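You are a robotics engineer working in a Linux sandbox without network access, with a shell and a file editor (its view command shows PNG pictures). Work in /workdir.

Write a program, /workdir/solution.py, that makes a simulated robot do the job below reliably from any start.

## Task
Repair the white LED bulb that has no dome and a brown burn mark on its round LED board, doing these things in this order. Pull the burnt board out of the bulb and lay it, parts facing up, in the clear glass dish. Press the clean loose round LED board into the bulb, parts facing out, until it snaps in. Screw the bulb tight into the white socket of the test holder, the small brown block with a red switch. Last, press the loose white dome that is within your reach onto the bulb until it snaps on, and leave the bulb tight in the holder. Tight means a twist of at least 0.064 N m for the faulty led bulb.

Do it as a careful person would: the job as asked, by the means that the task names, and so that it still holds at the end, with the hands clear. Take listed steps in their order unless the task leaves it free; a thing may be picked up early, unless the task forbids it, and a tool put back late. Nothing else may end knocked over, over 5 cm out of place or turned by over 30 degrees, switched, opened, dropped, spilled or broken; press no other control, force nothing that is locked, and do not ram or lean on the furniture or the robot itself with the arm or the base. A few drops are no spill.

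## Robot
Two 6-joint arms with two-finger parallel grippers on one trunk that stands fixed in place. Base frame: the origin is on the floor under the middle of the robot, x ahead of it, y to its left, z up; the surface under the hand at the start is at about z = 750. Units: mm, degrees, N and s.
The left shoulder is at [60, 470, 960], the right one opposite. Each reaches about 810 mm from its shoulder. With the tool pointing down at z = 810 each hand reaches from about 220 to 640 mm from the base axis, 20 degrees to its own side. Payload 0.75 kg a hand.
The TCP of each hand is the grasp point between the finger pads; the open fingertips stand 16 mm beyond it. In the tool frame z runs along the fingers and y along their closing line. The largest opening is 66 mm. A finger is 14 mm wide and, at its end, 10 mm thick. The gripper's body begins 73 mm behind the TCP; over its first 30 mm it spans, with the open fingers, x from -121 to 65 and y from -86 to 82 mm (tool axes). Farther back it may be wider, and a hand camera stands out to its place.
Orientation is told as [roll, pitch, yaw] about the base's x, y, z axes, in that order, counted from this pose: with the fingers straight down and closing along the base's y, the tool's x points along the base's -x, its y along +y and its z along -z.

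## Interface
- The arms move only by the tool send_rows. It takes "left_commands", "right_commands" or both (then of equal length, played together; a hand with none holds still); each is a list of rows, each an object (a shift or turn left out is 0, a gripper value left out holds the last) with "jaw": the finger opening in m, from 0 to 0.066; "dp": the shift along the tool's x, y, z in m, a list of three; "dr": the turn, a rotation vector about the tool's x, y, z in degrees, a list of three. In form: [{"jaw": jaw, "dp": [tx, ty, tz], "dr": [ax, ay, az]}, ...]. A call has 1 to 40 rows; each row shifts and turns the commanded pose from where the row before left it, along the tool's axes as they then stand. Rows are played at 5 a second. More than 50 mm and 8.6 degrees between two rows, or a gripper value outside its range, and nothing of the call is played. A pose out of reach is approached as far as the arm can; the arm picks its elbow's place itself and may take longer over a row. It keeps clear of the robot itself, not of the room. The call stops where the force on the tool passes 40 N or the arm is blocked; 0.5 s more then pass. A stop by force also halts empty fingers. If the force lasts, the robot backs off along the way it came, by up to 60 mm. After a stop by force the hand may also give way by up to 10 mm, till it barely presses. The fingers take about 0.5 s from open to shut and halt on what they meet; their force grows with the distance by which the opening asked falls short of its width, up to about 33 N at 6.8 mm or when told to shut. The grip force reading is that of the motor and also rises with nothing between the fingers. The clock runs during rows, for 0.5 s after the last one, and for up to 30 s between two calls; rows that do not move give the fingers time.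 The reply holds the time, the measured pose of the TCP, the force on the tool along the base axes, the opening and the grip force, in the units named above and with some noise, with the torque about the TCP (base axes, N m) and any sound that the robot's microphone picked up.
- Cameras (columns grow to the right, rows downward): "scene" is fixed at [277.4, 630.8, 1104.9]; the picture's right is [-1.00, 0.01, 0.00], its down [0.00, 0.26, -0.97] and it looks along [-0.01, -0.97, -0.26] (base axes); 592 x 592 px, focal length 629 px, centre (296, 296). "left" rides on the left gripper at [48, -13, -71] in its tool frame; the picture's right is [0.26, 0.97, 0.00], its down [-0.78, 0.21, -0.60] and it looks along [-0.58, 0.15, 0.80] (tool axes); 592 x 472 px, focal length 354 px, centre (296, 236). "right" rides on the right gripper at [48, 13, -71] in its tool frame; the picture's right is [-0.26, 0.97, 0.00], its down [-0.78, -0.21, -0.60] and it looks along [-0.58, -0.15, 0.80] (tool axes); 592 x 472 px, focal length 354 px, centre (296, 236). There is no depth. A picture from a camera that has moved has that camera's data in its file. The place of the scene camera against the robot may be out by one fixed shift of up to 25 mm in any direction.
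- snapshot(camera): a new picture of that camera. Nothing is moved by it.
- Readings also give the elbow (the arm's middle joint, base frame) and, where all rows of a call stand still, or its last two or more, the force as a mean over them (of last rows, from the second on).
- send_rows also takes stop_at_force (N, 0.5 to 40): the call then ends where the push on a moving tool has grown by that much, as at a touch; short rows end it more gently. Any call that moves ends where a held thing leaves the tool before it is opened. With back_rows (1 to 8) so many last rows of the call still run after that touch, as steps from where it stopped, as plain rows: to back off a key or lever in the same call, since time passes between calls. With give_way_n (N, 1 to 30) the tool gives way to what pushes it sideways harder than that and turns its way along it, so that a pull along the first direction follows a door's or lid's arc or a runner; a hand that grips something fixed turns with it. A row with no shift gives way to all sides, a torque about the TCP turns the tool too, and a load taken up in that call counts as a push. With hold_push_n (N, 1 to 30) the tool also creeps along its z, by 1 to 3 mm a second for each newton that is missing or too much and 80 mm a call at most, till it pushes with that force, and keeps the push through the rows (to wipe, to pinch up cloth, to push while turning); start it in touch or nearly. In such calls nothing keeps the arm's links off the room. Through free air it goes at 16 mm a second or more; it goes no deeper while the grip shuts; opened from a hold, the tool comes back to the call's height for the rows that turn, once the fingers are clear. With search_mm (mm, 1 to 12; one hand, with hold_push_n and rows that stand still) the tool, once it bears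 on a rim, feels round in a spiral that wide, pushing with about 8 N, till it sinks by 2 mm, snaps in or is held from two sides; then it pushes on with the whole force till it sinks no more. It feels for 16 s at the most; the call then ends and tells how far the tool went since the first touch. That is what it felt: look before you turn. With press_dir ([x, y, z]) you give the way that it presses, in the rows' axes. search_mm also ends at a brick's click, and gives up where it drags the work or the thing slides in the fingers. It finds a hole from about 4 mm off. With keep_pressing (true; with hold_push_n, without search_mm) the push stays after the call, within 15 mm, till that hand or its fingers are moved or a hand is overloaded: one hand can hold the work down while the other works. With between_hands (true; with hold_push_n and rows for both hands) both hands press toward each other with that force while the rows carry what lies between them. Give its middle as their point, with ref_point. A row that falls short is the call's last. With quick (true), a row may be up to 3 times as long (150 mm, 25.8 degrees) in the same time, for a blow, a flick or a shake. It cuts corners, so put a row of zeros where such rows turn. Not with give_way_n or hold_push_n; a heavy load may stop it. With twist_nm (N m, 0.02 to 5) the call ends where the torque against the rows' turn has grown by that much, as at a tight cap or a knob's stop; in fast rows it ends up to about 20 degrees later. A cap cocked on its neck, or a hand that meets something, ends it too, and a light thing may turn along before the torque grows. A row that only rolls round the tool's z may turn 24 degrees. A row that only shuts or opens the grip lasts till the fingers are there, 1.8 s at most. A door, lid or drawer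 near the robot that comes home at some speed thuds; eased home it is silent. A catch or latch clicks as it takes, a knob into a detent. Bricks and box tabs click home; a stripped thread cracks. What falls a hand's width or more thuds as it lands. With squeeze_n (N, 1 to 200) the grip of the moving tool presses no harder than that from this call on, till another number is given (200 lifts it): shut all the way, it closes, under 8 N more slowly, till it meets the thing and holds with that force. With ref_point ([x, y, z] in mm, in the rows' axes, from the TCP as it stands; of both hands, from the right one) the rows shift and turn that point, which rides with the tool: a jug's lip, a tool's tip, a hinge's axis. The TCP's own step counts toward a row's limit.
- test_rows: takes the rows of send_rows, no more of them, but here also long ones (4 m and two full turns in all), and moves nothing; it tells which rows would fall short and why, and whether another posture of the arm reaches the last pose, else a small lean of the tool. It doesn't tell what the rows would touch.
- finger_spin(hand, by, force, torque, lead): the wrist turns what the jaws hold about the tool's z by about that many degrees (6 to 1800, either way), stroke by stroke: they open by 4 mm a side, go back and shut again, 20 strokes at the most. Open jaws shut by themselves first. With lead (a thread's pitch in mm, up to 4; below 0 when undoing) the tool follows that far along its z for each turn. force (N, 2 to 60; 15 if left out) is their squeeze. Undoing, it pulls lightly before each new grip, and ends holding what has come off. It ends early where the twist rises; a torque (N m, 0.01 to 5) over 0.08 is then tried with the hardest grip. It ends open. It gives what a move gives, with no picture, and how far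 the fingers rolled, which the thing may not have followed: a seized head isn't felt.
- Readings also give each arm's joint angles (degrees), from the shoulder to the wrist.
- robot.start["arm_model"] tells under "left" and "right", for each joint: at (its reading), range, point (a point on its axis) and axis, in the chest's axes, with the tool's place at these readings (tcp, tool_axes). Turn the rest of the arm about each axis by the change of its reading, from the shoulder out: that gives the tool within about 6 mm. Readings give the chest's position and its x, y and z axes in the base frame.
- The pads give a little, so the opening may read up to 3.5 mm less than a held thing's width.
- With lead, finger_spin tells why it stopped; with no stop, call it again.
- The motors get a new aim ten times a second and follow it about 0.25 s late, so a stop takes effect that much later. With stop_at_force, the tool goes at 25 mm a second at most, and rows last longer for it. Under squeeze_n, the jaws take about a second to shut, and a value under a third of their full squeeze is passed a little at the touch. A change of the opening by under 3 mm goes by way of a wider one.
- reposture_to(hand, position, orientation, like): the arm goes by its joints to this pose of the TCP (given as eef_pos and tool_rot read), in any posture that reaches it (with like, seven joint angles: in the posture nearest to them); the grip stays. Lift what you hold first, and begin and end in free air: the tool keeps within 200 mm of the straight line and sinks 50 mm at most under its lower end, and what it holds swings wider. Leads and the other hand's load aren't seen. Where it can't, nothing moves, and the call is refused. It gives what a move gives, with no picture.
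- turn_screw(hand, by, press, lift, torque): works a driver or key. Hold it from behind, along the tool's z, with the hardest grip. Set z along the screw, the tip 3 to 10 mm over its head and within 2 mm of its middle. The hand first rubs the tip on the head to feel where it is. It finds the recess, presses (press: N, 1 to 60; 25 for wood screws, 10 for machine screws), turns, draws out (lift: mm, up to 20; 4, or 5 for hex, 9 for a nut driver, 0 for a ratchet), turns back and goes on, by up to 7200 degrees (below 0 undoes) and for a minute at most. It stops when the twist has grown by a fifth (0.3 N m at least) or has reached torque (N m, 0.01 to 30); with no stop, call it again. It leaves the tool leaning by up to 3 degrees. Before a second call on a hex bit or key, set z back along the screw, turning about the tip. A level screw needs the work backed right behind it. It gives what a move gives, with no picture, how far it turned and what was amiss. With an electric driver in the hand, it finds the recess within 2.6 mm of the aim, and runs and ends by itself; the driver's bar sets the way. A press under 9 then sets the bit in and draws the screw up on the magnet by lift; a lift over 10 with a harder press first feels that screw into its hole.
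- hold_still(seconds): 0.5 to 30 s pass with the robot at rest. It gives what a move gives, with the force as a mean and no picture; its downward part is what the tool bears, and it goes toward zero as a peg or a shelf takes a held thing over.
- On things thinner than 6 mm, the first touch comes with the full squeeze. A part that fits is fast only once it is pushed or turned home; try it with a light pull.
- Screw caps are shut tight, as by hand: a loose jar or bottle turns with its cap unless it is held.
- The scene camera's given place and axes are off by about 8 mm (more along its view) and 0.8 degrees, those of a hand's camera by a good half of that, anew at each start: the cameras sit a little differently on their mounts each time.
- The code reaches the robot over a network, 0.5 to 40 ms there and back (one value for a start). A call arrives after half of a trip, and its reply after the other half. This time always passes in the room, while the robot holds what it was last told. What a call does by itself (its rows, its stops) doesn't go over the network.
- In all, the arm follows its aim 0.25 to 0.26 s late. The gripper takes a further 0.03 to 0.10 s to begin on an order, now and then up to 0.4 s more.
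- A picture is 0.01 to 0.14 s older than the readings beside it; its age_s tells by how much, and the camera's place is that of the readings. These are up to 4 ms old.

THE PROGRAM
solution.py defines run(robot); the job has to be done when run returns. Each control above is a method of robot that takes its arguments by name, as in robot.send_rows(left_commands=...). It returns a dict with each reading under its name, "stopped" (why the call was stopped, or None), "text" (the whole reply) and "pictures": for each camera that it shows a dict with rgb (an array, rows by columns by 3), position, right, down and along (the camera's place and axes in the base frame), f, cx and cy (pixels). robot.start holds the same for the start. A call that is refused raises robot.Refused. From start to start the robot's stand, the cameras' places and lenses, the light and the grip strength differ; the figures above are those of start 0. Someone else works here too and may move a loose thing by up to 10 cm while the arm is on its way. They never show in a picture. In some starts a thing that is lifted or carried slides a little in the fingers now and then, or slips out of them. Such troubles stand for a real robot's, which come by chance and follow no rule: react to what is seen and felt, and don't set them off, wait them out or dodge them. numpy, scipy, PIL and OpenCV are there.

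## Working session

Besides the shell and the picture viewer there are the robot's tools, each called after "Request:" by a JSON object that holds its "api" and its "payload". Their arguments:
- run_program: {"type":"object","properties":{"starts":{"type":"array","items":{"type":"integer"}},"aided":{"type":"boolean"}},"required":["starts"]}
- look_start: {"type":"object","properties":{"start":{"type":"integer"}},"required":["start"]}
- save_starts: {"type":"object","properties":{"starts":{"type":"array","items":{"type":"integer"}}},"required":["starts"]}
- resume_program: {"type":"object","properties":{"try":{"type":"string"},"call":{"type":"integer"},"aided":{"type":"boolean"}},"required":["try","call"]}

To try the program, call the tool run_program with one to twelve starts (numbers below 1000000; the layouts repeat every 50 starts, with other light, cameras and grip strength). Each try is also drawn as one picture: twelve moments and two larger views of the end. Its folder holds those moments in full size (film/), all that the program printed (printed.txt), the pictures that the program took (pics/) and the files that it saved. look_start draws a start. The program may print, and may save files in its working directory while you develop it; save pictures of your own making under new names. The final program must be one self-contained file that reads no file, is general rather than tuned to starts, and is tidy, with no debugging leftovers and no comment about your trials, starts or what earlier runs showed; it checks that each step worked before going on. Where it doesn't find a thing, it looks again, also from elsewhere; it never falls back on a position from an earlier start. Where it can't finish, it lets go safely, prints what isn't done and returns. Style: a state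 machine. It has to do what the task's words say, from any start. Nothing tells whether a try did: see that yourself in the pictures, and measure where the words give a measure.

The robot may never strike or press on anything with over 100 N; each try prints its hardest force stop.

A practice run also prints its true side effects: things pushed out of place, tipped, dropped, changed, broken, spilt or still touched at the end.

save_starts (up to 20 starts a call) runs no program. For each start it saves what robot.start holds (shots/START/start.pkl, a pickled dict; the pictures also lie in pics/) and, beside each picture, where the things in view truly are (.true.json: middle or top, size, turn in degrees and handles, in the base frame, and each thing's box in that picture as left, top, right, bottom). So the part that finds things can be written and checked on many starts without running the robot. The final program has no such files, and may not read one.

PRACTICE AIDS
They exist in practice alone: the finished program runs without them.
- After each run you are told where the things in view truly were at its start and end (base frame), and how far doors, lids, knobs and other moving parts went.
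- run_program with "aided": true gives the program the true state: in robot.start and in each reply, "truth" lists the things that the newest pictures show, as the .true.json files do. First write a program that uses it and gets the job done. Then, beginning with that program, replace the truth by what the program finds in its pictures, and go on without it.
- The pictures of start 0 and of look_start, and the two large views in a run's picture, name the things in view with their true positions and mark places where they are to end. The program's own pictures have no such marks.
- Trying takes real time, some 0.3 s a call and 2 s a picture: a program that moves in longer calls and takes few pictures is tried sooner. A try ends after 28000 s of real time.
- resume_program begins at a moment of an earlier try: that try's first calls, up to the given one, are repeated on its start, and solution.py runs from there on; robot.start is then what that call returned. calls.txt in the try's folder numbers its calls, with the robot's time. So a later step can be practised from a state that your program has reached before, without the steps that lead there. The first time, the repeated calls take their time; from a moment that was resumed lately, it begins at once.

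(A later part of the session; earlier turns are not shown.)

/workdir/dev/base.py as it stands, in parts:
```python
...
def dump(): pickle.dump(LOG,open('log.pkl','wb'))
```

Request:
{"api": "run_program", "payload": {"starts": [0,3], "aided": true}}

```text
start 0: the program ran to its end; ended at 170 s after 207 calls; force stops 2, the hardest at 46 N; side effects: none; picture: runs/005_start0/film.png
truly, at the start (base frame, mm): faulty led bulb middle [320.0, -50.0, 786.0], turned -90.0 degrees; faulty led board middle [320.0, -50.0, 827.0], turned -90.0 degrees; glass dish middle [320.0, -250.0, 763.0], turned -90.0 degrees; bulb test holder middle [497.0, 120.0, 775.0], turned -90.0 degrees; bulb diffuser middle [310.0, 70.0, 768.0], turned -90.0 degrees; black crocodile clip middle [473.0, -139.0, 754.0], turned 176.0 degrees; new led board middle [300.0, -150.0, 757.0], turned -90.0 degrees; green hook clip lead middle [571.0, -250.0, 752.0]; green hook clip middle [489.0, -95.0, 753.0], turned 99.0 degrees; yellow hook clip lead middle [575.0, -247.0, 752.0]; bulb test switch middle [496.0, 86.0, 778.0], turned to -12.0 degrees (shut -12.0, open 12.0); red hook clip middle [515.0, -104.0, 753.0], turned 103.0 degrees; yellow hook clip middle [501.0, -93.0, 753.0], turned 96.0 degrees; red hook clip lead middle [584.0, -249.0, 752.0]; black tester clip middle [546.0, -390.0, 755.0], turned -56.0 degrees; black crocodile clip lead middle [591.0, -233.0, 753.0]
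truly, at the end (base frame, mm): faulty led bulb middle [268.0, 42.0, 770.0], turned 120.0 degrees; faulty led board middle [301.0, 62.0, 779.0], turned 120.0 degrees; glass dish middle [320.0, -250.0, 763.0], turned -90.0 degrees; bulb test holder middle [497.0, 120.0, 775.0], turned -90.0 degrees; bulb test switch middle [496.0, 86.0, 778.0], turned to -12.0 degrees (shut -12.0, open 12.0); bulb diffuser middle [320.0, 105.0, 768.0], turned -96.0 degrees; driver chip middle [483.0, -570.0, 751.0], turned -50.0 degrees; red probe lead middle [505.0, -588.0, 753.0]; red tester clip middle [534.0, -448.0, 755.0], turned -98.0 degrees; black probe lead middle [546.0, -481.0, 754.0]; red probe plug middle [545.0, -476.0, 754.0], turned -98.0 degrees; black tester clip middle [546.0, -390.0, 755.0], turned -56.0 degrees; tweezers middle [479.0, -678.0, 755.0], turned 76.0 degrees; tweezer leaf middle [481.0, -691.0, 754.0], turned to -0.0 degrees (shut 0.0, open 4.0); red test probe middle [544.0, -604.0, 755.0], turned 97.0 degrees; black probe plug middle [574.0, -402.0, 754.0], turned -56.0 degrees
truly, parts that move: bulb test switch turns from -12 (shut) to 12 (open) degrees: -12 at the start, -12 to -12 on the way, -12 at the end; tweezer leaf turns from 0 (shut) to 4 (open) degrees: -0 at the start, -0 to -0 on the way, -0 at the end
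F [2.6, -3.2, 1.5] M [-0.12, 0.21, -0.19] w 66.1 0.0 q [50.3, 15.8, 0.0, 133.4, 79.2, 16.8, -81.8] stop None []
left go [290. -20. 900.] [0. 0. 0.] -> t 157.3 [245.3, 159.3, 792.6] [-14.9, -28.5, -53.3] F [0.9, -4.4, 1.3] M [0.15, -0.1, 0.05] w 66.1 0.1 q [50.2, 15.7, 0.0, 138.7, 97.4, 16.5, -100.5] stop None []
left go [320. -20. 900.] [0. 0. 0.] -> t 158.1 [257.8, 143.7, 802.8] [-15.3, -28.0, -52.8] F [-5.3, 4.4, 2.2] M [0.17, -0.25, 0.19] w 66.1 0.1 q [50.2, 15.8, 0.0, 134.1, 80.7, 16.7, -82.7] stop None []
left go [320.  10. 900.] [0. 0. 0.] -> t 159.6 [282.5, 154.6, 798.4] [-15.2, -28.3, -52.9] F [-8.2, 6.0, 4.3] M [0.12, -0.19, 0.23] w 66.1 0.0 q [45.2, 17.5, 0.0, 132.5, 78.8, 19.1, -85.4] stop None []
left go [320. -20. 900.] [0. 0. 0.] -> t 160.3 [259.6, 143.5, 796.2] [-15.4, -27.3, -53.2] F [7.9, -7.5, -8.1] M [-0.08, 0.15, -0.18] w 66.1 0.0 q [49.8, 17.3, 0.0, 133.3, 80.2, 17.2, -83.0] stop None []
left go [320. -50. 900.] [0. 0. 0.] -> t 161.8 [236.0, 130.0, 799.4] [-15.2, -27.2, -53.3] F [7.6, -8.6, -7.4] M [-0.05, 0.15, -0.25] w 66.1 0.1 q [55.2, 16.3, 0.0, 134.0, 81.9, 14.5, -79.9] stop None []
left go [320. -20. 900.] [0. 0. 0.] -> t 162.6 [257.7, 142.3, 800.5] [-15.1, -28.0, -53.1] F [-6.3, 6.0, 3.1] M [0.12, -0.19, 0.18] w 66.1 0.0 q [50.4, 16.3, 0.0, 133.9, 81.6, 16.5, -83.8] stop None []
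left go [320. -20. 930.] [0. 0. 0.] -> t 164.1 [257.6, 156.4, 819.8] [-15.4, -27.5, -52.9] F [6.1, -8.8, -7.4] M [0.06, -0.26, 0.19] w 66.1 0.1 q [48.5, 11.4, 0.0, 135.5, 69.3, 18.6, -72.4] stop None []
left go [320. -20. 900.] [0. 0. 0.] -> t 164.8 [256.7, 144.9, 803.0] [-15.2, -28.3, -53.3] F [-5.0, 7.3, 4.9] M [-0.11, 0.23, -0.21] w 66.1 0.1 q [50.1, 15.6, 0.0, 134.5, 81.9, 16.9, -84.5] stop None []
left go [320. -20. 870.] [0. 0. 0.] -> t 166.3 [259.1, 130.4, 779.3] [-15.3, -28.3, -53.1] F [-7.0, 12.3, 12.3] M [0.06, 0.03, 0.01] w 65.5 0.2 q [51.6, 21.6, 0.0, 131.8, 94.5, 16.1, -96.1] stop None []
left go [320. -20. 900.] [0. 0. 0.] -> t 167.1 [257.7, 143.2, 792.8] [-15.3, -27.3, -52.9] F [5.1, -9.2, -8.6] M [0.15, -0.27, 0.17] w 65.8 0.0 q [50.3, 17.8, 0.0, 133.6, 83.4, 16.6, -85.6] stop None []
left go [ 300.  400. 1000.] [0. 0. 0.] -> t 170.1 [456.1, 297.6, 789.7] [-18.4, -27.5, -54.6] F [8.1, -0.1, -2.0] M [-0.01, 0.17, -0.2] w 63.2 0.0 q [9.2, 31.3, 0.0, 108.1, 47.6, 46.2, -85.5] stop stopped in row 9 (left hand): the force on the tool passed its limit at 46 N (the readings are from after the stop); the commanded pose is now the measured one []

start 3: the program ran to its end; ended at 171 s after 207 calls; force stops 0; side effects: none; picture: runs/005_start3/film.png
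truly, at the start (base frame, mm): faulty led bulb middle [420.0, 50.0, 786.0], turned -90.0 degrees; faulty led board middle [420.0, 50.0, 827.0], turned -90.0 degrees; glass dish middle [420.0, -150.0, 763.0], turned -90.0 degrees; bulb test holder middle [597.0, 220.0, 775.0], turned -90.0 degrees; new led board middle [400.0, -50.0, 757.0], turned -90.0 degrees; black crocodile clip middle [573.0, -39.0, 754.0], turned 176.0 degrees; green hook clip middle [589.0, 5.0, 753.0], turned 99.0 degrees; yellow hook clip middle [601.0, 7.0, 753.0], turned 96.0 degrees; red hook clip middle [615.0, -4.0, 753.0], turned 103.0 degrees; red lead plug middle [637.0, -5.0, 754.0], turned 104.0 degrees; usb lead socket middle [627.0, 24.0, 754.0], turned 95.0 degrees; green hook clip lead middle [671.0, -150.0, 752.0]; bulb diffuser middle [410.0, 170.0, 768.0], turned -90.0 degrees; yellow hook clip lead middle [675.0, -147.0, 752.0]; red hook clip lead middle [684.0, -149.0, 752.0]; black tester clip middle [646.0, -290.0, 755.0], turned -56.0 degrees
truly, at the end (base frame, mm): faulty led bulb middle [420.0, 50.0, 786.0], turned -90.0 degrees; faulty led board middle [420.0, 50.0, 827.0], turned -90.0 degrees; glass dish middle [420.0, -150.0, 763.0], turned -90.0 degrees; bulb test holder middle [597.0, 220.0, 775.0], turned -90.0 degrees; bulb diffuser middle [410.0, 170.0, 768.0], turned -90.0 degrees; tweezers middle [579.0, -578.0, 755.0], turned 76.0 degrees; tweezer leaf middle [581.0, -591.0, 754.0], turned to -0.0 degrees (shut 0.0, open 4.0); red probe lead middle [605.0, -488.0, 753.0]; bulb test switch middle [596.0, 186.0, 778.0], turned to -12.0 degrees (shut -12.0, open 12.0)
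truly, parts that move: bulb test switch turns from -12 (shut) to 12 (open) degrees: -12 at the start, -12 to -12 on the way, -12 at the end; tweezer leaf turns from 0 (shut) to 4 (open) degrees: -0 at the start, -0 to -0 on the way, -0 at the end
9, 7.0, 4.3] M [0.19, 0.39, 0.03] w 66.0 0.1 q [37.8, 27.8, 0.0, 96.8, 4.2, 47.0, 24.7] stop None []
left go [420.  80. 900.] [0. 0. 0.] -> t 156.6 [398.2, 179.0, 811.9] [-5.6, -4.9, -10.2] F [13.9, -11.0, -5.5] M [0.18, 0.39, 0.02] w 66.0 0.0 q [39.6, 27.1, 0.0, 102.2, 3.7, 43.8, 26.6] stop None []
left go [390.  80. 900.] [0. 0. 0.] -> t 158.1 [369.8, 184.0, 810.8] [-5.4, -5.1, -10.3] F [12.1, -9.6, -6.0] M [0.21, 0.35, 0.02] w 66.0 0.1 q [41.8, 23.7, 0.0, 108.7, 3.0, 40.6, 29.1] stop None []
left go [420.  80. 900.] [0. 0. 0.] -> t 158.9 [395.2, 177.1, 825.8] [-6.1, -6.6, -10.3] F [-11.4, 9.3, 0.7] M [-0.19, -0.33, -0.02] w 66.0 0.0 q [40.3, 24.5, 0.0, 103.5, 3.0, 43.2, 27.6] stop None []
left go [420. 110. 900.] [0. 0. 0.] -> t 160.4 [402.0, 204.3, 814.6] [-5.6, -5.4, -10.4] F [10.6, -9.3, -2.7] M [0.31, 0.32, -0.09] w 66.0 0.1 q [36.6, 24.8, 0.0, 105.7, 3.9, 42.3, 23.3] stop None []
left go [420.  80. 900.] [0. 0. 0.] -> t 161.1 [397.5, 180.5, 825.1] [-6.1, -6.2, -10.1] F [-10.2, 7.6, 0.7] M [-0.29, -0.28, 0.09] w 66.0 0.0 q [39.6, 24.7, 0.0, 103.4, 3.4, 43.6, 26.8] stop None []
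left go [420.  50. 900.] [0. 0. 0.] -> t 162.7 [392.3, 151.3, 829.5] [-6.2, -6.5, -10.1] F [-11.2, 10.0, 1.1] M [-0.35, -0.26, 0.09] w 66.0 0.0 q [43.1, 26.3, 0.0, 99.5, 2.4, 45.4, 31.0] stop None []
left go [420.  80. 900.] [0. 0. 0.] -> t 163.4 [396.1, 177.7, 814.9] [-5.4, -5.3, -10.4] F [11.1, -10.9, -2.7] M [0.32, 0.26, -0.01] w 66.0 0.0 q [40.1, 26.4, 0.0, 102.6, 3.0, 43.7, 27.4] stop None []
left go [420.  80. 930.] [0. 0. 0.] -> t 164.9 [393.2, 182.6, 843.1] [-5.5, -5.3, -10.3] F [7.5, -6.8, -6.2] M [-0.25, -0.29, 0.08] w 66.0 0.1 q [39.8, 22.5, 0.0, 102.8, 3.0, 47.4, 27.3] stop None []
left go [420.  80. 900.] [0. 0. 0.] -> t 165.7 [398.7, 177.9, 831.8] [-6.2, -6.6, -10.2] F [-2.2, 1.4, 4.8] M [0.32, 0.25, -0.06] w 66.0 0.1 q [39.8, 24.2, 0.0, 102.8, 3.1, 44.3, 27.2] stop None []
left go [420.  80. 870.] [0. 0. 0.] -> t 167.2 [401.3, 175.8, 801.3] [-6.1, -6.4, -10.1] F [-5.1, 4.4, 4.6] M [0.31, 0.26, -0.06] w 66.0 0.1 q [39.8, 28.3, 0.0, 102.8, 3.3, 40.4, 27.1] stop None []
left go [420.  80. 900.] [0. 0. 0.] -> t 168.0 [397.5, 180.0, 812.7] [-5.5, -5.3, -10.2] F [8.7, -8.5, -7.6] M [-0.25, -0.3, 0.1] w 66.0 0.1 q [39.7, 26.7, 0.0, 102.8, 3.3, 43.3, 27.0] stop None []
left go [ 300.  400. 1000.] [0. 0. 0.] -> t 171.1 [332.3, 521.4, 871.3] [-7.1, -5.8, -10.3] F [8.1, 2.6, -6.6] M [0.25, -0.37, 0.03] w 66.0 0.0 q [-17.1, -3.6, 0.0, 134.0, 12.0, 48.4, -35.7] stop None []
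```

```bash
cd /workdir; for r in 005_start0 005_start3; do python3 - <<E
import re,numpy as np
prev=0
for i,l in enumerate(open('runs/$r/printed.txt')):
    m=re.match(r'(\w+) go \[(.*?)\] \[(.*?)\] -> t (\S+) \[(.*?)\] \[(.*?)\]',l)
    if not m: continue
    c=np.array(m[2].split(),float); p=np.array(m[5].split(','),float)
    e=np.linalg.norm(c-p)
    if (e>18 and prev<18) or 'stopped' in l: print(i,pl,l)
    prev=e; pl=l
E
done
```

```text
16 right go [ 354.4 -215.7  975.8] [-12.7  20.7 -34.6] -> t 36.2 [355.0, -213.5, 967.7] [-14.1, 21.1, -34.5] F [17.4, 12.3, 2.3] M [-0.2, 0.15, 0.1] w 66.0 0.0 q [34.1, 21.8, 0.0, 81.3, 13.8, 98.0, 65.3] stop None []
 right go [354.8  31.2 997.3] [-16.8   5.  -22. ] -> t 39.1 [357.6, -50.7, 989.7] [-12.7, 9.7, -26.1] F [-12.3, -14.8, -9.9] M [3.24, -2.44, -0.52] w 66.0 0.0 q [52.1, 55.0, 0.0, 15.8, 8.0, 123.4, 80.6] stop None []

46 left go [347.3 -17.2 917.2] [ 0. 10.  0.] -> t 95.6 [345.5, -19.7, 922.4] [-0.2, 9.6, -0.4] F [-7.5, 10.4, 0.3] M [-0.15, -0.22, 0.01] w 66.0 0.0 q [56.9, 61.4, 0.0, 15.5, 8.5, 108.1, 58.7] stop None []
 left go [ 369.9  -71.4 1000.4] [ 0. 10.  0.] -> t 97.1 [346.9, -20.9, 926.5] [-0.8, 9.2, -0.5] F [-0.3, 0.3, 2.4] M [-0.19, -0.23, 0.06] w 66.0 0.0 q [56.9, 61.5, 0.0, 14.4, 8.5, 108.3, 58.8] stop None []

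62 left go [363.4  36.7 905.2] [-19.3   8.6 -48.9] -> t 138.7 [324.8, 154.3, 791.8] [-17.7, -3.8, -54.2] F [-9.3, 7.8, 3.0] M [-0.11, -0.3, 0.02] w 66.1 0.0 q [41.3, 28.8, 0.0, 106.2, 24.6, 48.2, -30.6] stop None []
 left go [336.9  34.9 894.2] [15.4 21.5 49.8] -> t 141.5 [313.7, 153.6, 792.0] [-15.8, 11.6, -16.1] F [-0.4, 0.6, 2.8] M [-0.17, -0.05, -0.03] w 66.0 0.1 q [41.9, 29.4, 0.0, 105.6, 25.0, 51.2, 10.5] stop stopped in row 8 (left hand): the force on the tool passed its limit at 40 N (the readings are from after the stop); the commanded pose is now the measured one []

79 left go [320. -20. 900.] [0. 0. 0.] -> t 167.1 [257.7, 143.2, 792.8] [-15.3, -27.3, -52.9] F [5.1, -9.2, -8.6] M [0.15, -0.27, 0.17] w 65.8 0.0 q [50.3, 17.8, 0.0, 133.6, 83.4, 16.6, -85.6] stop None []
 left go [ 300.  400. 1000.] [0. 0. 0.] -> t 170.1 [456.1, 297.6, 789.7] [-18.4, -27.5, -54.6] F [8.1, -0.1, -2.0] M [-0.01, 0.17, -0.2] w 63.2 0.0 q [9.2, 31.3, 0.0, 108.1, 47.6, 46.2, -85.5] stop stopped in row 9 (left hand): the force on the tool passed its limit at 46 N (the readings are from after the stop); the commanded pose is now the measured one []

3 right go [ 426.1 -135.1  908.7] [ 0. 10.  0.] -> t 3.0 [426.0, -136.9, 914.3] [0.4, 9.4, 0.0] F [-16.3, -13.9, -3.6] M [0.18, -0.4, -0.03] w 66.1 0.1 q [39.8, 35.9, 0.0, 65.1, 6.4, 86.1, 38.9] stop None []
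 right go [454.5  27.2 961.4] [ 0. 10.  0.] -> t 4.9 [442.5, -65.4, 939.9] [0.6, 9.4, 0.0] F [-13.5, -12.6, -2.6] M [0.18, -0.34, -0.08] w 66.1 0.1 q [44.1, 58.4, 0.0, 18.1, 7.4, 109.8, 46.3] stop None []

46 left go [447.3  82.8 917.2] [ 0. 10.  0.] -> t 94.9 [446.0, 81.0, 920.8] [-0.4, 9.8, -0.6] F [-22.8, 20.7, -5.5] M [-0.24, -0.28, 0.02] w 66.0 0.0 q [42.7, 51.7, 0.0, 34.7, 7.0, 100.5, 43.0] stop None []
 left go [ 469.9   28.6 1000.4] [ 0. 10.  0.] -> t 96.4 [450.4, 74.1, 931.5] [0.0, 10.2, 0.0] F [-10.8, 11.4, -0.7] M [-0.27, -0.25, 0.02] w 66.0 0.2 q [42.9, 60.2, 0.0, 16.1, 7.4, 111.0, 45.0] stop None []
```

```bash
cd /workdir; cat > kin.py <<'E'
import numpy as np, cv2, pickle
from scipy.spatial.transform import Rotation as Rot
R0=np.diag([-1.,1,-1])
def rpy2R(r): return Rot.from_euler('xyz',r,degrees=True).as_matrix()@R0
def rv2R(v): return cv2.Rodrigues(np.asarray(v,float))[0]
def R2rv(R): return Rot.from_matrix(R).as_rotvec()
IDX=[0,1,3,4,5,6]
class Kin:
    def __init__(s,start,h):
        m=start['arm_model'][h]; C=np.array(start['chest axes']).T; c=np.array(start['chest position'])
        s.at=np.radians(m['at'])[IDX]; s.pt=np.array(m['point'])[IDX]@C.T+c
        s.ax=np.array(m['axis'])[IDX]@C.T; s.ax/=np.linalg.norm(s.ax,axis=1)[:,None]
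        s.tcp=C@m['tcp']+c; s.R=Rot.from_matrix(C@np.array(m['tool_axes']).T).as_matrix()
    def fk(s,q):
        R=np.eye(3);t=np.zeros(3);P=[];A=[]
        for i in range(6):
            P.append(R@s.pt[i]+t);A.append(R@s.ax[i])
            Ri=rv2R(s.ax[i]*(q[i]-s.at[i])); t=t+R@(s.pt[i]-Ri@s.pt[i]); R=R@Ri
        return R@s.tcp+t,R@s.R,np.array(P),np.array(A)
    def jac(s,q):
        p,R,P,A=s.fk(q); return np.vstack([np.cross(A,p-P).T,A.T])
    def ik(s,p,R,q):
        q=q.copy()
        for _ in range(30):
            p1,R1,_,_=s.fk(q); e=np.r_[p-p1,R2rv(R@R1.T)]
            if np.abs(e[:3]).max()<1e-3 and np.abs(e[3:]).max()<1e-5: break
            q+=np.clip(np.linalg.solve(s.jac(q),e),-.2,.2)
        return q
E
cat > chk.py <<'E'
from kin import *
np.set_printoptions(precision=2,suppress=True,linewidth=200)
L=pickle.load(open('runs/005_start3/log.pkl','rb'))
st=L[0]['start']
print(st['truth'][:2])
for h in ('right','left'):
  K=Kin(st,h)
  for e in [e for e in L[1:] if e['cam']==h][:12]:
    l=e['last']; q=np.radians(l[h+'_joint angles'])[IDX]
    p,R,_,_=K.fk(q); pr=np.array(l[h+'_eef_pos']); Rr=rpy2R(l[h+'_tool_rot']); c=e['reply']['pictures'][h]
    Rc=np.array([c['right'],c['down'],c['along']]).T
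    print(p-pr,np.degrees(R2rv(R@Rr.T)),Rr.T@(c['position']-pr),(Rr.T@Rc).T.ravel().round(3),c['f'],c['age_s'])
E
python3 chk.py
```

```text
[{'name': 'faulty led bulb', 'centre': [420.0, 50.0, 786.0], 'size': [58.0, 57.0, 73.0], 'yaw': -90.0, 'tilt': 0, 'foot_top_z': [750.0, 823.0]}, {'name': 'faulty led board', 'centre': [420.0, 50.0, 827.0], 'size': [53.0, 52.0, 14.0], 'yaw': -90.0, 'tilt': 0, 'foot_top_z': [820.0, 834.0]}]
[-0.03  0.09  0.52] [-0.01 -0.02  0.07] [ 47.25  12.6  -70.97] [-0.26  0.97  0.   -0.78 -0.2  -0.6  -0.58 -0.15  0.8 ] 353.8 0.048
[ 0.46 -0.06  0.67] [ 0.02 -0.    0.01] [ 46.84  12.34 -71.1 ] [-0.26  0.97  0.   -0.78 -0.2  -0.6  -0.58 -0.15  0.8 ] 353.8 0.037
[0.25 0.07 0.49] [-0.01 -0.09  0.03] [ 47.11  12.34 -71.19] [-0.26  0.97  0.   -0.78 -0.21 -0.6  -0.58 -0.15  0.8 ] 353.8 0.016
[ 0.4  -0.37  0.55] [-0.01  0.03 -0.11] [ 46.97  12.42 -71.12] [-0.26  0.97  0.   -0.78 -0.2  -0.6  -0.58 -0.15  0.8 ] 353.8 0.045
[-0.01  0.29  0.31] [ 0.04 -0.05 -0.01] [ 46.87  12.52 -70.99] [-0.26  0.97 -0.   -0.78 -0.21 -0.6  -0.58 -0.15  0.8 ] 353.8 0.044
[-0.18  0.12 -0.2 ] [-0.01  0.04 -0.06] [ 47.29  12.27 -70.84] [-0.26  0.97  0.   -0.78 -0.21 -0.6  -0.58 -0.15  0.8 ] 353.8 0.037
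[ 0.46 -0.14 -0.01] [-0.01 -0.02 -0.06] [ 47.02  11.84 -70.35] [-0.26  0.97  0.   -0.78 -0.2  -0.6  -0.58 -0.15  0.8 ] 353.8 0.048
[ 0.41 -0.38  0.36] [ 0.07 -0.01  0.  ] [ 47.57  11.69 -70.96] [-0.26  0.97  0.   -0.78 -0.2  -0.6  -0.58 -0.15  0.8 ] 353.8 0.04
[ 0.54 -0.01  0.21] [ 0.02 -0.1  -0.03] [ 47.33  11.98 -70.83] [-0.26  0.97  0.   -0.78 -0.2  -0.6  -0.58 -0.15  0.8 ] 353.8 0.032
[ 0.1   0.15 -0.09] [-0.02 -0.05  0.05] [ 47.2   12.76 -71.01] [-0.26  0.97  0.   -0.78 -0.2  -0.6  -0.58 -0.15  0.8 ] 353.8 0.024
[0.02 0.21 0.36] [-0.01  0.01  0.04] [ 47.26  13.24 -71.31] [-0.26  0.97  0.   -0.78 -0.2  -0.6  -0.58 -0.15  0.8 ] 353.8 0.016
[ 0.22 -0.14  0.06] [ 0.01 -0.01  0.02] [ 47.05  12.17 -70.97] [-0.26  0.97  0.   -0.78 -0.2  -0.6  -0.58 -0.15  0.8 ] 353.8 0.018
[-0.14  0.32 -0.15] [0.06 0.09 0.07] [ 46.09 -11.3  -71.13] [ 0.26  0.97 -0.   -0.78  0.21 -0.6  -0.58  0.15  0.8 ] 353.8 0.045
[-0.05 -0.38  0.26] [-0.08 -0.07 -0.04] [ 46.09 -11.46 -71.07] [ 0.26  0.97  0.   -0.78  0.2  -0.6  -0.58  0.15  0.8 ] 353.8 0.038
[0.39 0.28 0.17] [-0.05  0.04  0.02] [ 46.04 -11.26 -71.18] [ 0.26  0.97  0.   -0.78  0.21 -0.6  -0.58  0.15  0.8 ] 353.8 0.031
[0.39 0.22 0.44] [-0.03 -0.01  0.06] [ 46.19 -11.6  -71.3 ] [ 0.26  0.97  0.   -0.78  0.21 -0.6  -0.58  0.15  0.8 ] 353.8 0.043
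[ 0.46  0.13 -0.13] [-0.07 -0.06  0.11] [ 46.32 -11.58 -71.11] [ 0.26  0.97  0.   -0.78  0.21 -0.6  -0.58  0.15  0.8 ] 353.8 0.026
[ 0.33  0.37 -0.3 ] [ 0.04 -0.    0.06] [ 46.07 -11.31 -71.11] [ 0.26  0.97  0.   -0.78  0.21 -0.6  -0.58  0.15  0.8 ] 353.8 0.05
[ 0.2   0.07 -0.08] [ 0.08 -0.04  0.02] [ 46.22 -11.24 -71.09] [ 0.26  0.97 -0.   -0.78  0.2  -0.6  -0.58  0.15  0.8 ] 353.8 0.032
[-0.05  0.06  0.02] [ 0.01 -0.02 -0.11] [ 46.18 -12.   -71.54] [ 0.26  0.97 -0.   -0.78  0.2  -0.6  -0.58  0.15  0.8 ] 353.8 0.044
[0.11 0.43 0.27] [ 0.04 -0.    0.  ] [ 47.1  -10.52 -71.53] [ 0.26  0.97 -0.   -0.78  0.21 -0.6  -0.58  0.15  0.8 ] 353.8 0.026
[-0.08  0.31 -0.37] [-0.03  0.1   0.08] [ 45.6  -11.79 -70.75] [ 0.26  0.97  0.   -0.78  0.21 -0.6  -0.58  0.15  0.8 ] 353.8 0.041
[-0.03 -0.31 -0.13] [-0.05  0.01  0.  ] [ 46.02 -13.53 -70.71] [ 0.26  0.97 -0.   -0.78  0.21 -0.6  -0.58  0.15  0.8 ] 353.8 0.019
[-0.22 -0.02  0.26] [ 0.04 -0.07 -0.08] [ 47.63 -10.74 -70.45] [ 0.26  0.97 -0.   -0.78  0.2  -0.6  -0.58  0.15  0.8 ] 353.8 0.018
```

```bash
cd /workdir; cat > chk2.py <<'E'
from kin import *
np.set_printoptions(precision=3,suppress=True,linewidth=200)
ims=[]
for s in range(12):
    d=pickle.load(open(f'shots/{s}/start.pkl','rb'))
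    for h in ('left','right'):
        c=d['pictures'][h]; Rr=rpy2R(d[h+'_tool_rot']); pr=np.array(d[h+'_eef_pos'])
        Rc=np.array([c['right'],c['down'],c['along']]).T
        print(s,h,Rr.T@(c['position']-pr),(Rr.T@Rc).T.ravel(),c['f'],c['cx'],c['cy'])
        if s<6: ims.append((255*(c['rgb'][...,::-1]/255.)**.5).astype(np.uint8))
cv2.imwrite('v/m.png',cv2.resize(np.vstack([np.hstack(ims[i:i+4]) for i in range(0,12,4)]),None,fx=.75,fy=.75,interpolation=cv2.INTER_AREA))
E
python3 chk2.py
```

```text
0 left [ 47.619 -10.936 -70.826] [ 0.255  0.967  0.001 -0.777  0.205 -0.594 -0.575  0.15   0.804] 353.8 296.0 236.0
0 right [ 47.396  12.887 -70.881] [-0.256  0.967  0.001 -0.777 -0.205 -0.595 -0.575 -0.153  0.804] 353.8 296.0 236.0
1 left [ 49.947 -12.647 -70.676] [ 0.256  0.967  0.001 -0.777  0.207 -0.595 -0.575  0.152  0.804] 353.8 296.0 236.0
1 right [ 48.697  13.356 -71.106] [-0.255  0.967  0.001 -0.777 -0.204 -0.596 -0.576 -0.153  0.803] 353.8 296.0 236.0
2 left [ 46.598 -11.962 -70.903] [ 0.257  0.966 -0.    -0.776  0.206 -0.596 -0.576  0.153  0.803] 353.8 296.0 236.0
2 right [ 47.249  12.539 -70.989] [-0.256  0.967  0.001 -0.776 -0.205 -0.596 -0.576 -0.154  0.803] 353.8 296.0 236.0
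3 left [ 46.094 -11.384 -70.682] [ 0.256  0.967  0.001 -0.775  0.205 -0.598 -0.578  0.152  0.802] 353.8 296.0 236.0
3 right [ 46.996  12.464 -70.804] [-0.256  0.967  0.001 -0.776 -0.205 -0.597 -0.576 -0.153  0.802] 353.8 296.0 236.0
4 left [ 49.399 -11.79  -70.956] [ 0.256  0.967 -0.002 -0.776  0.205 -0.597 -0.577  0.154  0.802] 353.8 296.0 236.0
4 right [ 47.67   13.565 -70.79 ] [-0.257  0.966 -0.    -0.776 -0.207 -0.597 -0.577 -0.153  0.803] 353.8 296.0 236.0
5 left [ 47.468 -13.943 -70.62 ] [ 0.257  0.966  0.002 -0.777  0.208 -0.595 -0.575  0.151  0.804] 353.8 296.0 236.0
5 right [ 48.699  11.989 -70.963] [-0.256  0.967  0.002 -0.777 -0.204 -0.596 -0.575 -0.154  0.803] 353.8 296.0 236.0
6 left [ 47.474 -10.442 -70.684] [ 0.255  0.967  0.    -0.776  0.205 -0.596 -0.576  0.152  0.803] 353.8 296.0 236.0
6 right [ 46.869  13.065 -70.591] [-0.257  0.966  0.002 -0.777 -0.205 -0.596 -0.575 -0.155  0.803] 353.8 296.0 236.0
7 left [ 49.723 -12.349 -70.46 ] [ 0.257  0.966 -0.002 -0.776  0.205 -0.597 -0.577  0.155  0.802] 353.8 296.0 236.0
7 right [ 48.319  13.406 -70.776] [-0.255  0.967 -0.001 -0.776 -0.205 -0.597 -0.578 -0.151  0.802] 353.8 296.0 236.0
8 left [ 47.844 -10.755 -69.567] [ 0.256  0.966  0.001 -0.776  0.207 -0.596 -0.576  0.152  0.803] 353.8 296.0 236.0
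8 right [ 48.168  13.768 -70.588] [-0.256  0.967  0.002 -0.776 -0.204 -0.596 -0.576 -0.154  0.803] 353.8 296.0 236.0
9 left [ 48.994 -14.389 -70.977] [ 0.257  0.966  0.001 -0.775  0.206 -0.597 -0.577  0.153  0.802] 353.8 296.0 236.0
9 right [ 48.871  12.321 -70.716] [-0.256  0.967  0.    -0.776 -0.206 -0.596 -0.576 -0.153  0.803] 353.8 296.0 236.0
10 left [ 46.895 -11.558 -70.899] [ 0.257  0.966  0.001 -0.776  0.207 -0.596 -0.576  0.153  0.803] 353.8 296.0 236.0
10 right [ 47.194  12.284 -70.682] [-0.254  0.967  0.001 -0.777 -0.203 -0.596 -0.576 -0.152  0.803] 353.8 296.0 236.0
11 left [ 45.895 -11.936 -70.832] [ 0.257  0.966  0.001 -0.776  0.207 -0.596 -0.576  0.152  0.803] 353.8 296.0 236.0
11 right [ 47.053  12.091 -70.938] [-0.255  0.967  0.001 -0.776 -0.204 -0.597 -0.577 -0.153  0.802] 353.8 296.0 236.0
```

View /workdir/v/m.png

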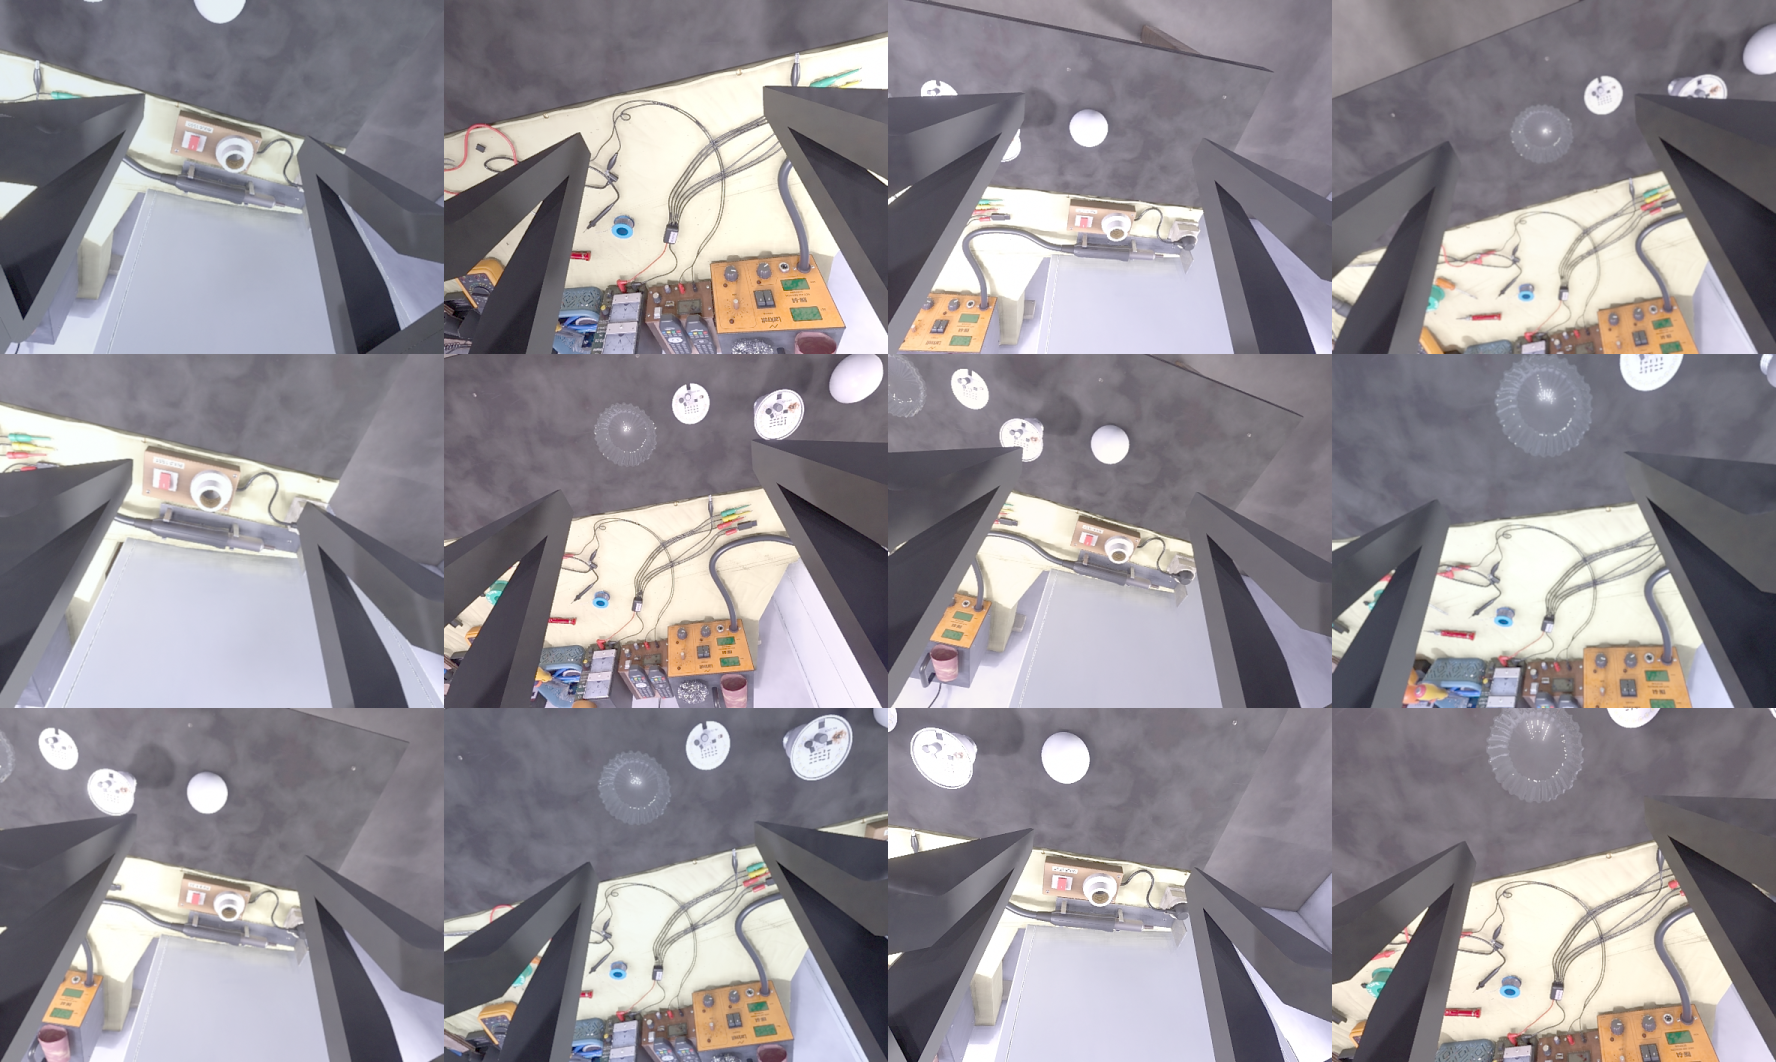

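```bash
cd /workdir; cat > ba.py <<'E'
from kin import *
import sys
from scipy.optimize import least_squares
import scipy.sparse as sp
np.set_printoptions(precision=2,suppress=True,linewidth=200)
def fmask(h):
    m=np.full((472,592),255,np.uint8)
    A=np.array([[0,250],[190,155],[215,200],[160,472],[0,472]]); B=np.array([[410,100],[592,100],[592,472],[560,472],[410,180]])
    for P in (A,B):
        P=P.copy()
        if h=='left': P[:,0]=592-P[:,0]
        cv2.fillPoly(m,[P],0)
    return m
sift=cv2.SIFT_create(1500,contrastThreshold=0.012,enable_precise_upscale=True)
def feats(rgb,h):
    g=cv2.cvtColor(rgb,cv2.COLOR_RGB2GRAY).astype(np.float32)
    g=(255*np.clip(np.log((g+8)/20)/np.log(263/20),0,1)).astype(np.uint8)
    k,d=sift.detectAndCompute(g,fmask(h))
    d=np.sqrt(d/d.sum(1,keepdims=True))
    return np.array([x.pt for x in k])+.5,d,np.array([x.size for x in k])
def load(run,maxt=1e9):
    L=pickle.load(open(f'runs/{run}/log.pkl','rb')); st=L[0]['start']; V=[]
    for e in L[1:]:
        h=e['cam']; l=e['last']; c=e['reply']['pictures'][h]
        if l['clock']>maxt: continue
        V.append(dict(h=h,l=l,rgb=c['rgb'],f=c['f'],p=c['position'],R=Rot.from_matrix(np.array([c['right'],c['down'],c['along']]).T).as_matrix(),tag=e['tag'],truth=e['reply'].get('truth')))
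    return st,V
def tracks(V):
    F=[feats(v['rgb'],v['h']) for v in V]
    par={}
    def find(a):
        while par.setdefault(a,a)!=a: par[a]=par[par[a]]; a=par[a]
        return a
    K=np.array([[353.8,0,296],[0,353.8,236],[0,0,1]])
    for i in range(len(V)):
        for j in range(i):
            S=F[i][1]@F[j][1].T
            b=S.argmax(1); s1=S[np.arange(len(S)),b]; back=S.argmax(0); S[np.arange(len(S)),b]=-1; s2=S.max(1)
            ok=(np.sqrt(np.maximum(2-2*s1,0))<.75*np.sqrt(2-2*s2))&(back[b]==np.arange(len(b)))
            a=np.where(ok)[0]; b=b[a]
            ok=np.linalg.norm(F[i][0][a]-F[j][0][b],axis=1)>2; a=a[ok];b=b[ok]
            if len(a)<15: continue
            E,m=cv2.findEssentialMat(F[i][0][a],F[j][0][b],K,cv2.RANSAC,.999,1.)
            if m is None or m.sum()<15: continue
            for x,y in zip(a[m.ravel()>0],b[m.ravel()>0]): par[find((i,x))]=find((j,y))
    G={}
    for a in list(par): G.setdefault(find(a),[]).append(a)
    obs=[];n=0
    for g in G.values():
        if len(g)<3 or len({a for a,_ in g})<len(g): continue
        for a,x in g: obs.append((a,n,*F[a][0][x],F[a][2][x]))
        n+=1
    return np.array(obs)
def tri(C,Rm,vi,pi,uv,n):
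    d=np.einsum('nij,nj->ni',Rm[vi],np.c_[(uv-[296,236])/353.8,np.ones(len(uv))]); d/=np.linalg.norm(d,axis=1)[:,None]
    M=np.eye(3)-d[:,:,None]*d[:,None]
    A=np.zeros((n,3,3));b=np.zeros((n,3)); np.add.at(A,pi,M); np.add.at(b,pi,np.einsum('nij,nj->ni',M,C[vi]))
    lam=1e-5
    dm=np.zeros((n,3));cm=np.zeros((n,3));cnt=np.bincount(pi,minlength=n)[:,None]; np.add.at(dm,pi,d);np.add.at(cm,pi,C[vi])
    return np.linalg.solve(A+lam*np.eye(3),(b+lam*(cm+400*dm)/np.maximum(cnt,1))[...,None])[...,0]
def skew(v):
    S=np.zeros(v.shape[:-1]+(3,3));S[...,0,1]=-v[...,2];S[...,0,2]=v[...,1];S[...,1,0]=v[...,2];S[...,1,2]=-v[...,0];S[...,2,0]=-v[...,1];S[...,2,1]=v[...,0];return S
def freeba(V,obs,its=40):
    C0=np.array([v['p'] for v in V]);Rm0=np.array([v['R'] for v in V]);C=C0.copy();Rm=Rm0.copy()
    vi=obs[:,0].astype(int);pi=obs[:,1].astype(int);uv=obs[:,2:4];n=pi.max()+1;m=len(V)
    X=tri(C,Rm,vi,pi,uv,n)
    for it in range(its):
        sc=max(.6,20*.8**it)
        D=X[pi]-C[vi]; Y=np.einsum('nji,nj->ni',Rm[vi],D); z=np.maximum(Y[:,2],20)
        r=353.8*Y[:,:2]/z[:,None]+[296,236]-uv; e=np.linalg.norm(r,axis=1)
        w=1/(1+(e/sc)**2)*(Y[:,2]>20)/ (1+(obs[:,4]/8)**2)/.3**2
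        P=np.zeros((len(z),2,3));P[:,0,0]=P[:,1,1]=353.8/z;P[:,:,2]=-353.8*Y[:,:2]/z[:,None]**2
        Jx=P@Rm[vi].transpose(0,2,1); Jc=np.concatenate([-Jx,Jx@skew(D)],2)
        Hxx=np.zeros((n,3,3));np.add.at(Hxx,pi,w[:,None,None]*Jx.transpose(0,2,1)@Jx);Hxx+=1e-4*np.eye(3)
        gx=np.zeros((n,3));np.add.at(gx,pi,w[:,None]*np.einsum('nij,ni->nj',Jx,r))
        Hcc=np.zeros((m,6,6));np.add.at(Hcc,vi,w[:,None,None]*Jc.transpose(0,2,1)@Jc)
        gc=np.zeros((m,6));np.add.at(gc,vi,w[:,None]*np.einsum('nij,ni->nj',Jc,r))
        W=np.zeros((m,6,n,3));W[vi,:,pi,:]=w[:,None,None]*Jc.transpose(0,2,1)@Jx
        W=W.reshape(6*m,n,3);Hi=np.linalg.inv(Hxx);WH=np.einsum('anj,njk->ank',W,Hi,optimize=True).reshape(6*m,-1);W=W.reshape(6*m,-1)
        import scipy.linalg as sl
        S=sl.block_diag(*Hcc)-WH@W.T; g=gc.ravel()-WH@gx.ravel()
        pw=np.tile(np.r_[[1/10**2]*3,[1/.05**2]*3],m); pr=np.c_[C-C0,Rot.from_matrix(Rm@Rm0.transpose(0,2,1)).as_rotvec()].ravel()
        dc=-np.linalg.solve(S+np.diag(pw),g+pw*pr); dx=-np.einsum('nij,nj->ni',Hi,gx+(W.T@dc).reshape(n,3))
        X+=np.clip(dx,-100,100); dc=dc.reshape(m,6);C+=dc[:,:3];Rm=Rot.from_rotvec(dc[:,3:]).as_matrix()@Rm
    print('median err',np.median(e),'inl',(e<1).mean(),len(e),n,np.bincount(vi[e<1],minlength=m))
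    return C,Rm,X,e,np.linalg.inv(S+np.diag(pw))
if __name__=='__main__':
    run=sys.argv[1]
    st,V=load(run,float(sys.argv[2])); obs=tracks(V)
    C,Rm,X,e,cov=freeba(V,obs)
    pickle.dump((st,V,obs,C,Rm,X,e),open(f'v/ba_{run}.pkl','wb'))
    for v,c,R in zip(V,C,Rm): print(v['h'][0],v['tag'],c-v['p'],np.degrees(R2rv(R@v['R'].T)),v['l'][v['h']+'_joint angles'])
E
time python3 ba.py 005_start3 1e9
```

```text
median err 0.30847822162883826 inl 0.8199424234493589 7642 1590 [166 145 117 142 145 183  97 148  34 104 137  84 142  54 129 135   0  46  89 125  43 121   0  67  23  17 175 207 208 218 199 164 138  86  85 129 120 110  65 100  53  31  31  57  26  57  29 139  49
  97  33  90  17   0  50  19  98  85 124 144 133 146 139 122]
r rand [ 1.6   3.29 -8.8 ] [-3.46 -0.28  0.92] [39.7, 36.1, 0.0, 64.8, 6.5, 86.4, 38.8]
r rand [  1.91   6.05 -12.91] [-3.92  0.26 -1.41] [44.1, 59.0, 0.0, 17.6, 7.4, 110.4, 46.3]
r rand [-1.92  1.98 -9.44] [-3.27 -0.08  1.82] [38.8, 28.5, 0.0, 82.5, 6.6, 78.1, 37.0]
r rand [ 2.61  8.34 -8.06] [-3.26 -0.61 -1.65] [51.3, 57.8, 0.0, 15.7, 8.2, 112.5, 54.2]
r rand [  1.34   2.19 -10.09] [-3.65 -0.01  0.74] [36.2, 38.4, 0.0, 60.0, 6.2, 91.2, 35.9]
r rand [ 2.54  6.6  -8.18] [-3.18 -0.56 -1.47] [46.5, 60.5, 0.0, 13.6, 7.8, 112.2, 49.1]
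r rand [-3.69  3.82 -3.97] [-2.96 -1.03  1.04] [51.4, 33.7, 0.0, 74.9, -18.9, 91.6, 9.0]
r rand [ 0.07  7.12 -4.67] [-3.29 -0.48 -1.34] [44.5, 52.4, 0.0, 24.5, 3.0, 112.7, 15.0]
r rand [-10.6    1.5   -4.86] [-4.13  0.41  1.93] [25.1, 10.9, 0.0, 100.5, 15.6, 70.6, -17.0]
r rand [ 3.99  9.4  -8.54] [-3.33 -0.7   0.33] [41.4, 43.4, 0.0, 45.7, 30.0, 94.0, 49.9]
r rand [  6.8    8.84 -10.19] [-3.32 -0.75  0.42] [44.1, 45.2, 0.0, 46.1, 25.7, 85.7, 71.3]
r rand [-3.62  1.89 -6.88] [-3.58  0.28  1.99] [30.4, 8.0, 0.0, 103.8, 21.5, 55.2, 21.5]
r rand [-2.    4.15 -3.  ] [-3.37 -0.8  -0.61] [48.5, 47.8, 0.0, 43.0, -24.7, 103.5, -7.8]
r rand [ -0.75  -3.86 -15.89] [-3.88  1.28  1.11] [21.6, 35.3, 0.0, 66.3, 10.1, 101.8, 53.4]
r rand [  2.89   0.54 -11.99] [-3.39  0.18 -1.66] [38.5, 59.1, 0.0, 14.5, 5.4, 122.4, 66.4]
r rand [ 3.01  1.54 -9.84] [-3.36 -0.12  0.56] [42.0, 47.6, 0.0, 52.1, -6.3, 102.8, 55.7]
r rand [0. 0. 0.] [0. 0. 0.] [17.3, 15.6, 0.0, 108.9, 26.0, 69.8, 20.7]
r rand [  0.74  -4.96 -15.65] [-4.09  1.82  1.28] [17.8, 23.9, 0.0, 81.9, 12.6, 89.7, 56.6]
r rand [-0.57  2.05 -7.54] [-3.53 -0.28  1.16] [41.2, 35.8, 0.0, 72.8, -13.9, 77.9, 18.9]
r rand [  0.38   3.35 -12.35] [-3.54  0.13  1.07] [34.6, 43.4, 0.0, 56.7, 15.5, 95.2, 43.1]
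r rand [ -4.1   -4.37 -11.94] [-3.97  2.23  1.76] [14.6, 16.2, 0.0, 97.8, 5.9, 80.7, 33.3]
r rand [-0.9   3.12 -7.64] [-3.27 -0.32  1.71] [42.8, 27.6, 0.0, 83.9, 1.3, 76.0, 38.3]
r rand [0. 0. 0.] [0. 0. 0.] [13.0, 26.4, 0.0, 80.1, 10.1, 95.2, -31.7]
r rand [ -1.83  -3.23 -13.81] [-3.27  1.21  2.63] [28.3, 23.7, 0.0, 99.0, 6.6, 59.3, 74.6]
r rand [ -9.18  -2.7  -13.58] [-2.79  2.38  3.13] [8.9, 12.2, 0.0, 117.1, 28.5, 53.1, 40.8]
r rand [-10.32   2.56  -9.01] [-3.67  0.75  2.54] [21.2, 24.8, 0.0, 94.1, 27.9, 61.3, -14.6]
r rep [ -6.07   0.84 -11.2 ] [-3.06  0.71  2.73] [31.3, 23.2, 0.0, 101.2, 8.4, 58.4, 32.0]
r rep [ -5.74   0.68 -10.65] [-3.1   0.63  2.63] [31.4, 21.5, 0.0, 101.5, 8.6, 58.0, 32.3]
r rep [ -5.79   0.59 -11.03] [-2.98  0.68  2.76] [31.7, 23.3, 0.0, 101.1, 8.4, 58.2, 32.8]
r rep [ -5.52   0.36 -10.68] [-3.09  0.63  2.66] [31.7, 21.5, 0.0, 101.8, 8.4, 57.5, 32.9]
r rep [ -5.23   0.49 -10.29] [-3.16  0.61  2.6 ] [31.5, 21.3, 0.0, 100.8, 8.1, 58.5, 32.9]
r rep [ -6.08   0.51 -10.83] [-2.93  0.74  2.8 ] [32.0, 23.6, 0.0, 101.7, 8.4, 57.6, 33.0]
l rand [-0.69 -6.9   9.12] [-1.22 -0.54  0.97] [47.1, 42.0, 0.0, 52.4, 7.2, 92.3, 46.7]
l rand [ 6.07 -4.65  9.32] [-0.89 -1.02  0.9 ] [37.3, 36.0, 0.0, 59.0, 6.4, 94.3, 37.1]
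l rand [11.3  -0.16 12.64] [-0.64 -1.35  0.93] [30.6, 16.6, 0.0, 83.9, 5.5, 89.6, 29.9]
l rand [ 0.85 -5.67  6.85] [-1.   -0.84  0.95] [43.5, 40.3, 0.0, 60.9, 6.9, 86.0, 42.3]
l rand [ 1.25 -7.35  6.85] [-1.   -0.63  0.93] [42.7, 51.9, 0.0, 34.0, 7.0, 100.6, 43.3]
l rand [  5.12 -12.19  30.32] [-4.66 -4.43  0.92] [42.9, 62.8, 0.0, 14.5, 7.4, 111.5, 45.1]
l rand [-8.06 11.4  -0.46] [1.15 1.1  0.87] [34.4, 26.2, 0.0, 101.8, 5.9, 55.6, 28.3]
l rand [-0.28 -4.76  7.74] [-0.27 -0.32  1.6 ] [44.7, 40.1, 0.0, 63.3, 21.1, 83.8, 54.4]
l rand [ 8.37 -2.04  5.17] [ 0.45 -1.26  1.14] [29.4, 40.6, 0.0, 64.7, 10.7, 97.0, 0.9]
l rand [ 9.32 -0.66  9.65] [ 0.14 -1.59  0.54] [31.8, 20.8, 0.0, 98.7, -1.4, 79.1, 44.2]
l rand [-6.12 -7.62 12.02] [-2.07 -0.8   0.48] [54.7, 38.7, 0.0, 59.8, -2.2, 85.6, 109.1]
l rand [-2.84 -2.3   7.3 ] [-2.22 -0.29 -0.16] [50.7, 31.2, 0.0, 91.4, -12.3, 61.7, 12.8]
l rand [-5.62 -5.39  9.82] [-1.48 -0.74  1.14] [50.9, 39.7, 0.0, 71.2, 8.7, 69.0, 102.3]
l rand [ 5.77 -3.86  4.81] [-1.63 -1.54 -0.85] [41.7, 38.6, 0.0, 69.7, -23.6, 95.0, -17.3]
l rand [-4.82 -2.36  6.56] [-2.05 -0.33  0.09] [51.5, 37.5, 0.0, 81.8, -5.0, 64.8, 25.4]
l rand [ -3.2  -12.21   6.97] [-1.74 -0.43  0.2 ] [55.7, 64.0, 0.0, 12.7, -7.6, 115.2, -0.2]
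l rand [ 4.5   3.1  10.34] [-0.61 -0.58  1.  ] [34.8, 21.7, 0.0, 110.7, 12.2, 40.3, -21.5]
l rand [-4.36 -4.1   7.87] [-2.72  0.19 -0.71] [55.6, 28.3, 0.0, 89.0, -21.1, 65.7, 10.4]
l rand [-5.15 -8.95  9.05] [-3.65 -2.09 -0.31] [54.1, 68.9, 0.0, 20.8, -14.3, 109.5, 18.1]
l rand [-3.84 -1.48  9.32] [-2.73  0.46 -0.75] [53.5, 22.1, 0.0, 105.6, -24.7, 52.8, 8.3]
l rand [8.34 0.78 5.6 ] [ 0.88 -0.91  1.25] [25.8, 37.1, 0.0, 81.3, 16.0, 72.6, -40.2]
l rand [0. 0. 0.] [0. 0. 0.] [26.4, 38.2, 0.0, 83.1, 16.7, 74.7, 53.9]
l rand [ 5.25  7.8  12.65] [-0.26 -0.99  1.23] [28.8, 16.8, 0.0, 126.1, 33.1, 6.7, 41.5]
l rand [ 9.88  4.22 13.1 ] [-1.45 -0.96 -0.05] [21.9, 13.8, 0.0, 121.5, -6.6, 26.6, -21.5]
l rand [ 6.33  1.01 11.66] [-0.76 -0.97  1.03] [34.1, 15.6, 0.0, 104.8, 8.2, 57.5, 27.7]
l rand [ 9.33  1.76 11.16] [ 0.33 -0.03  1.87] [26.1, 17.8, 0.0, 96.5, 31.8, 58.0, 7.0]
l rep [ 1.22 -0.2   9.09] [-1.35 -0.68  0.67] [39.6, 27.1, 0.0, 102.3, 3.3, 43.8, 26.9]
l rep [ 1.49 -0.11 10.04] [-1.52 -0.49  0.63] [40.1, 24.7, 0.0, 103.2, 3.0, 43.4, 27.5]
l rep [ 1.78  0.01 10.11] [-1.46 -0.52  0.66] [39.6, 24.7, 0.0, 103.2, 3.3, 43.7, 26.9]
l rep [1.17 0.26 9.44] [-1.44 -0.58  0.64] [40.0, 26.4, 0.0, 102.8, 3.1, 43.7, 27.3]
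l rep [ 2.02 -0.02 10.05] [-1.55 -0.53  0.64] [39.8, 24.4, 0.0, 102.8, 3.1, 44.2, 27.2]
l rep [ 1.63 -0.08  9.41] [-1.38 -0.62  0.67] [39.6, 26.5, 0.0, 102.8, 3.3, 43.5, 26.9]
real	0m45.764s
user	1m18.201s
sys	0m1.867s
```

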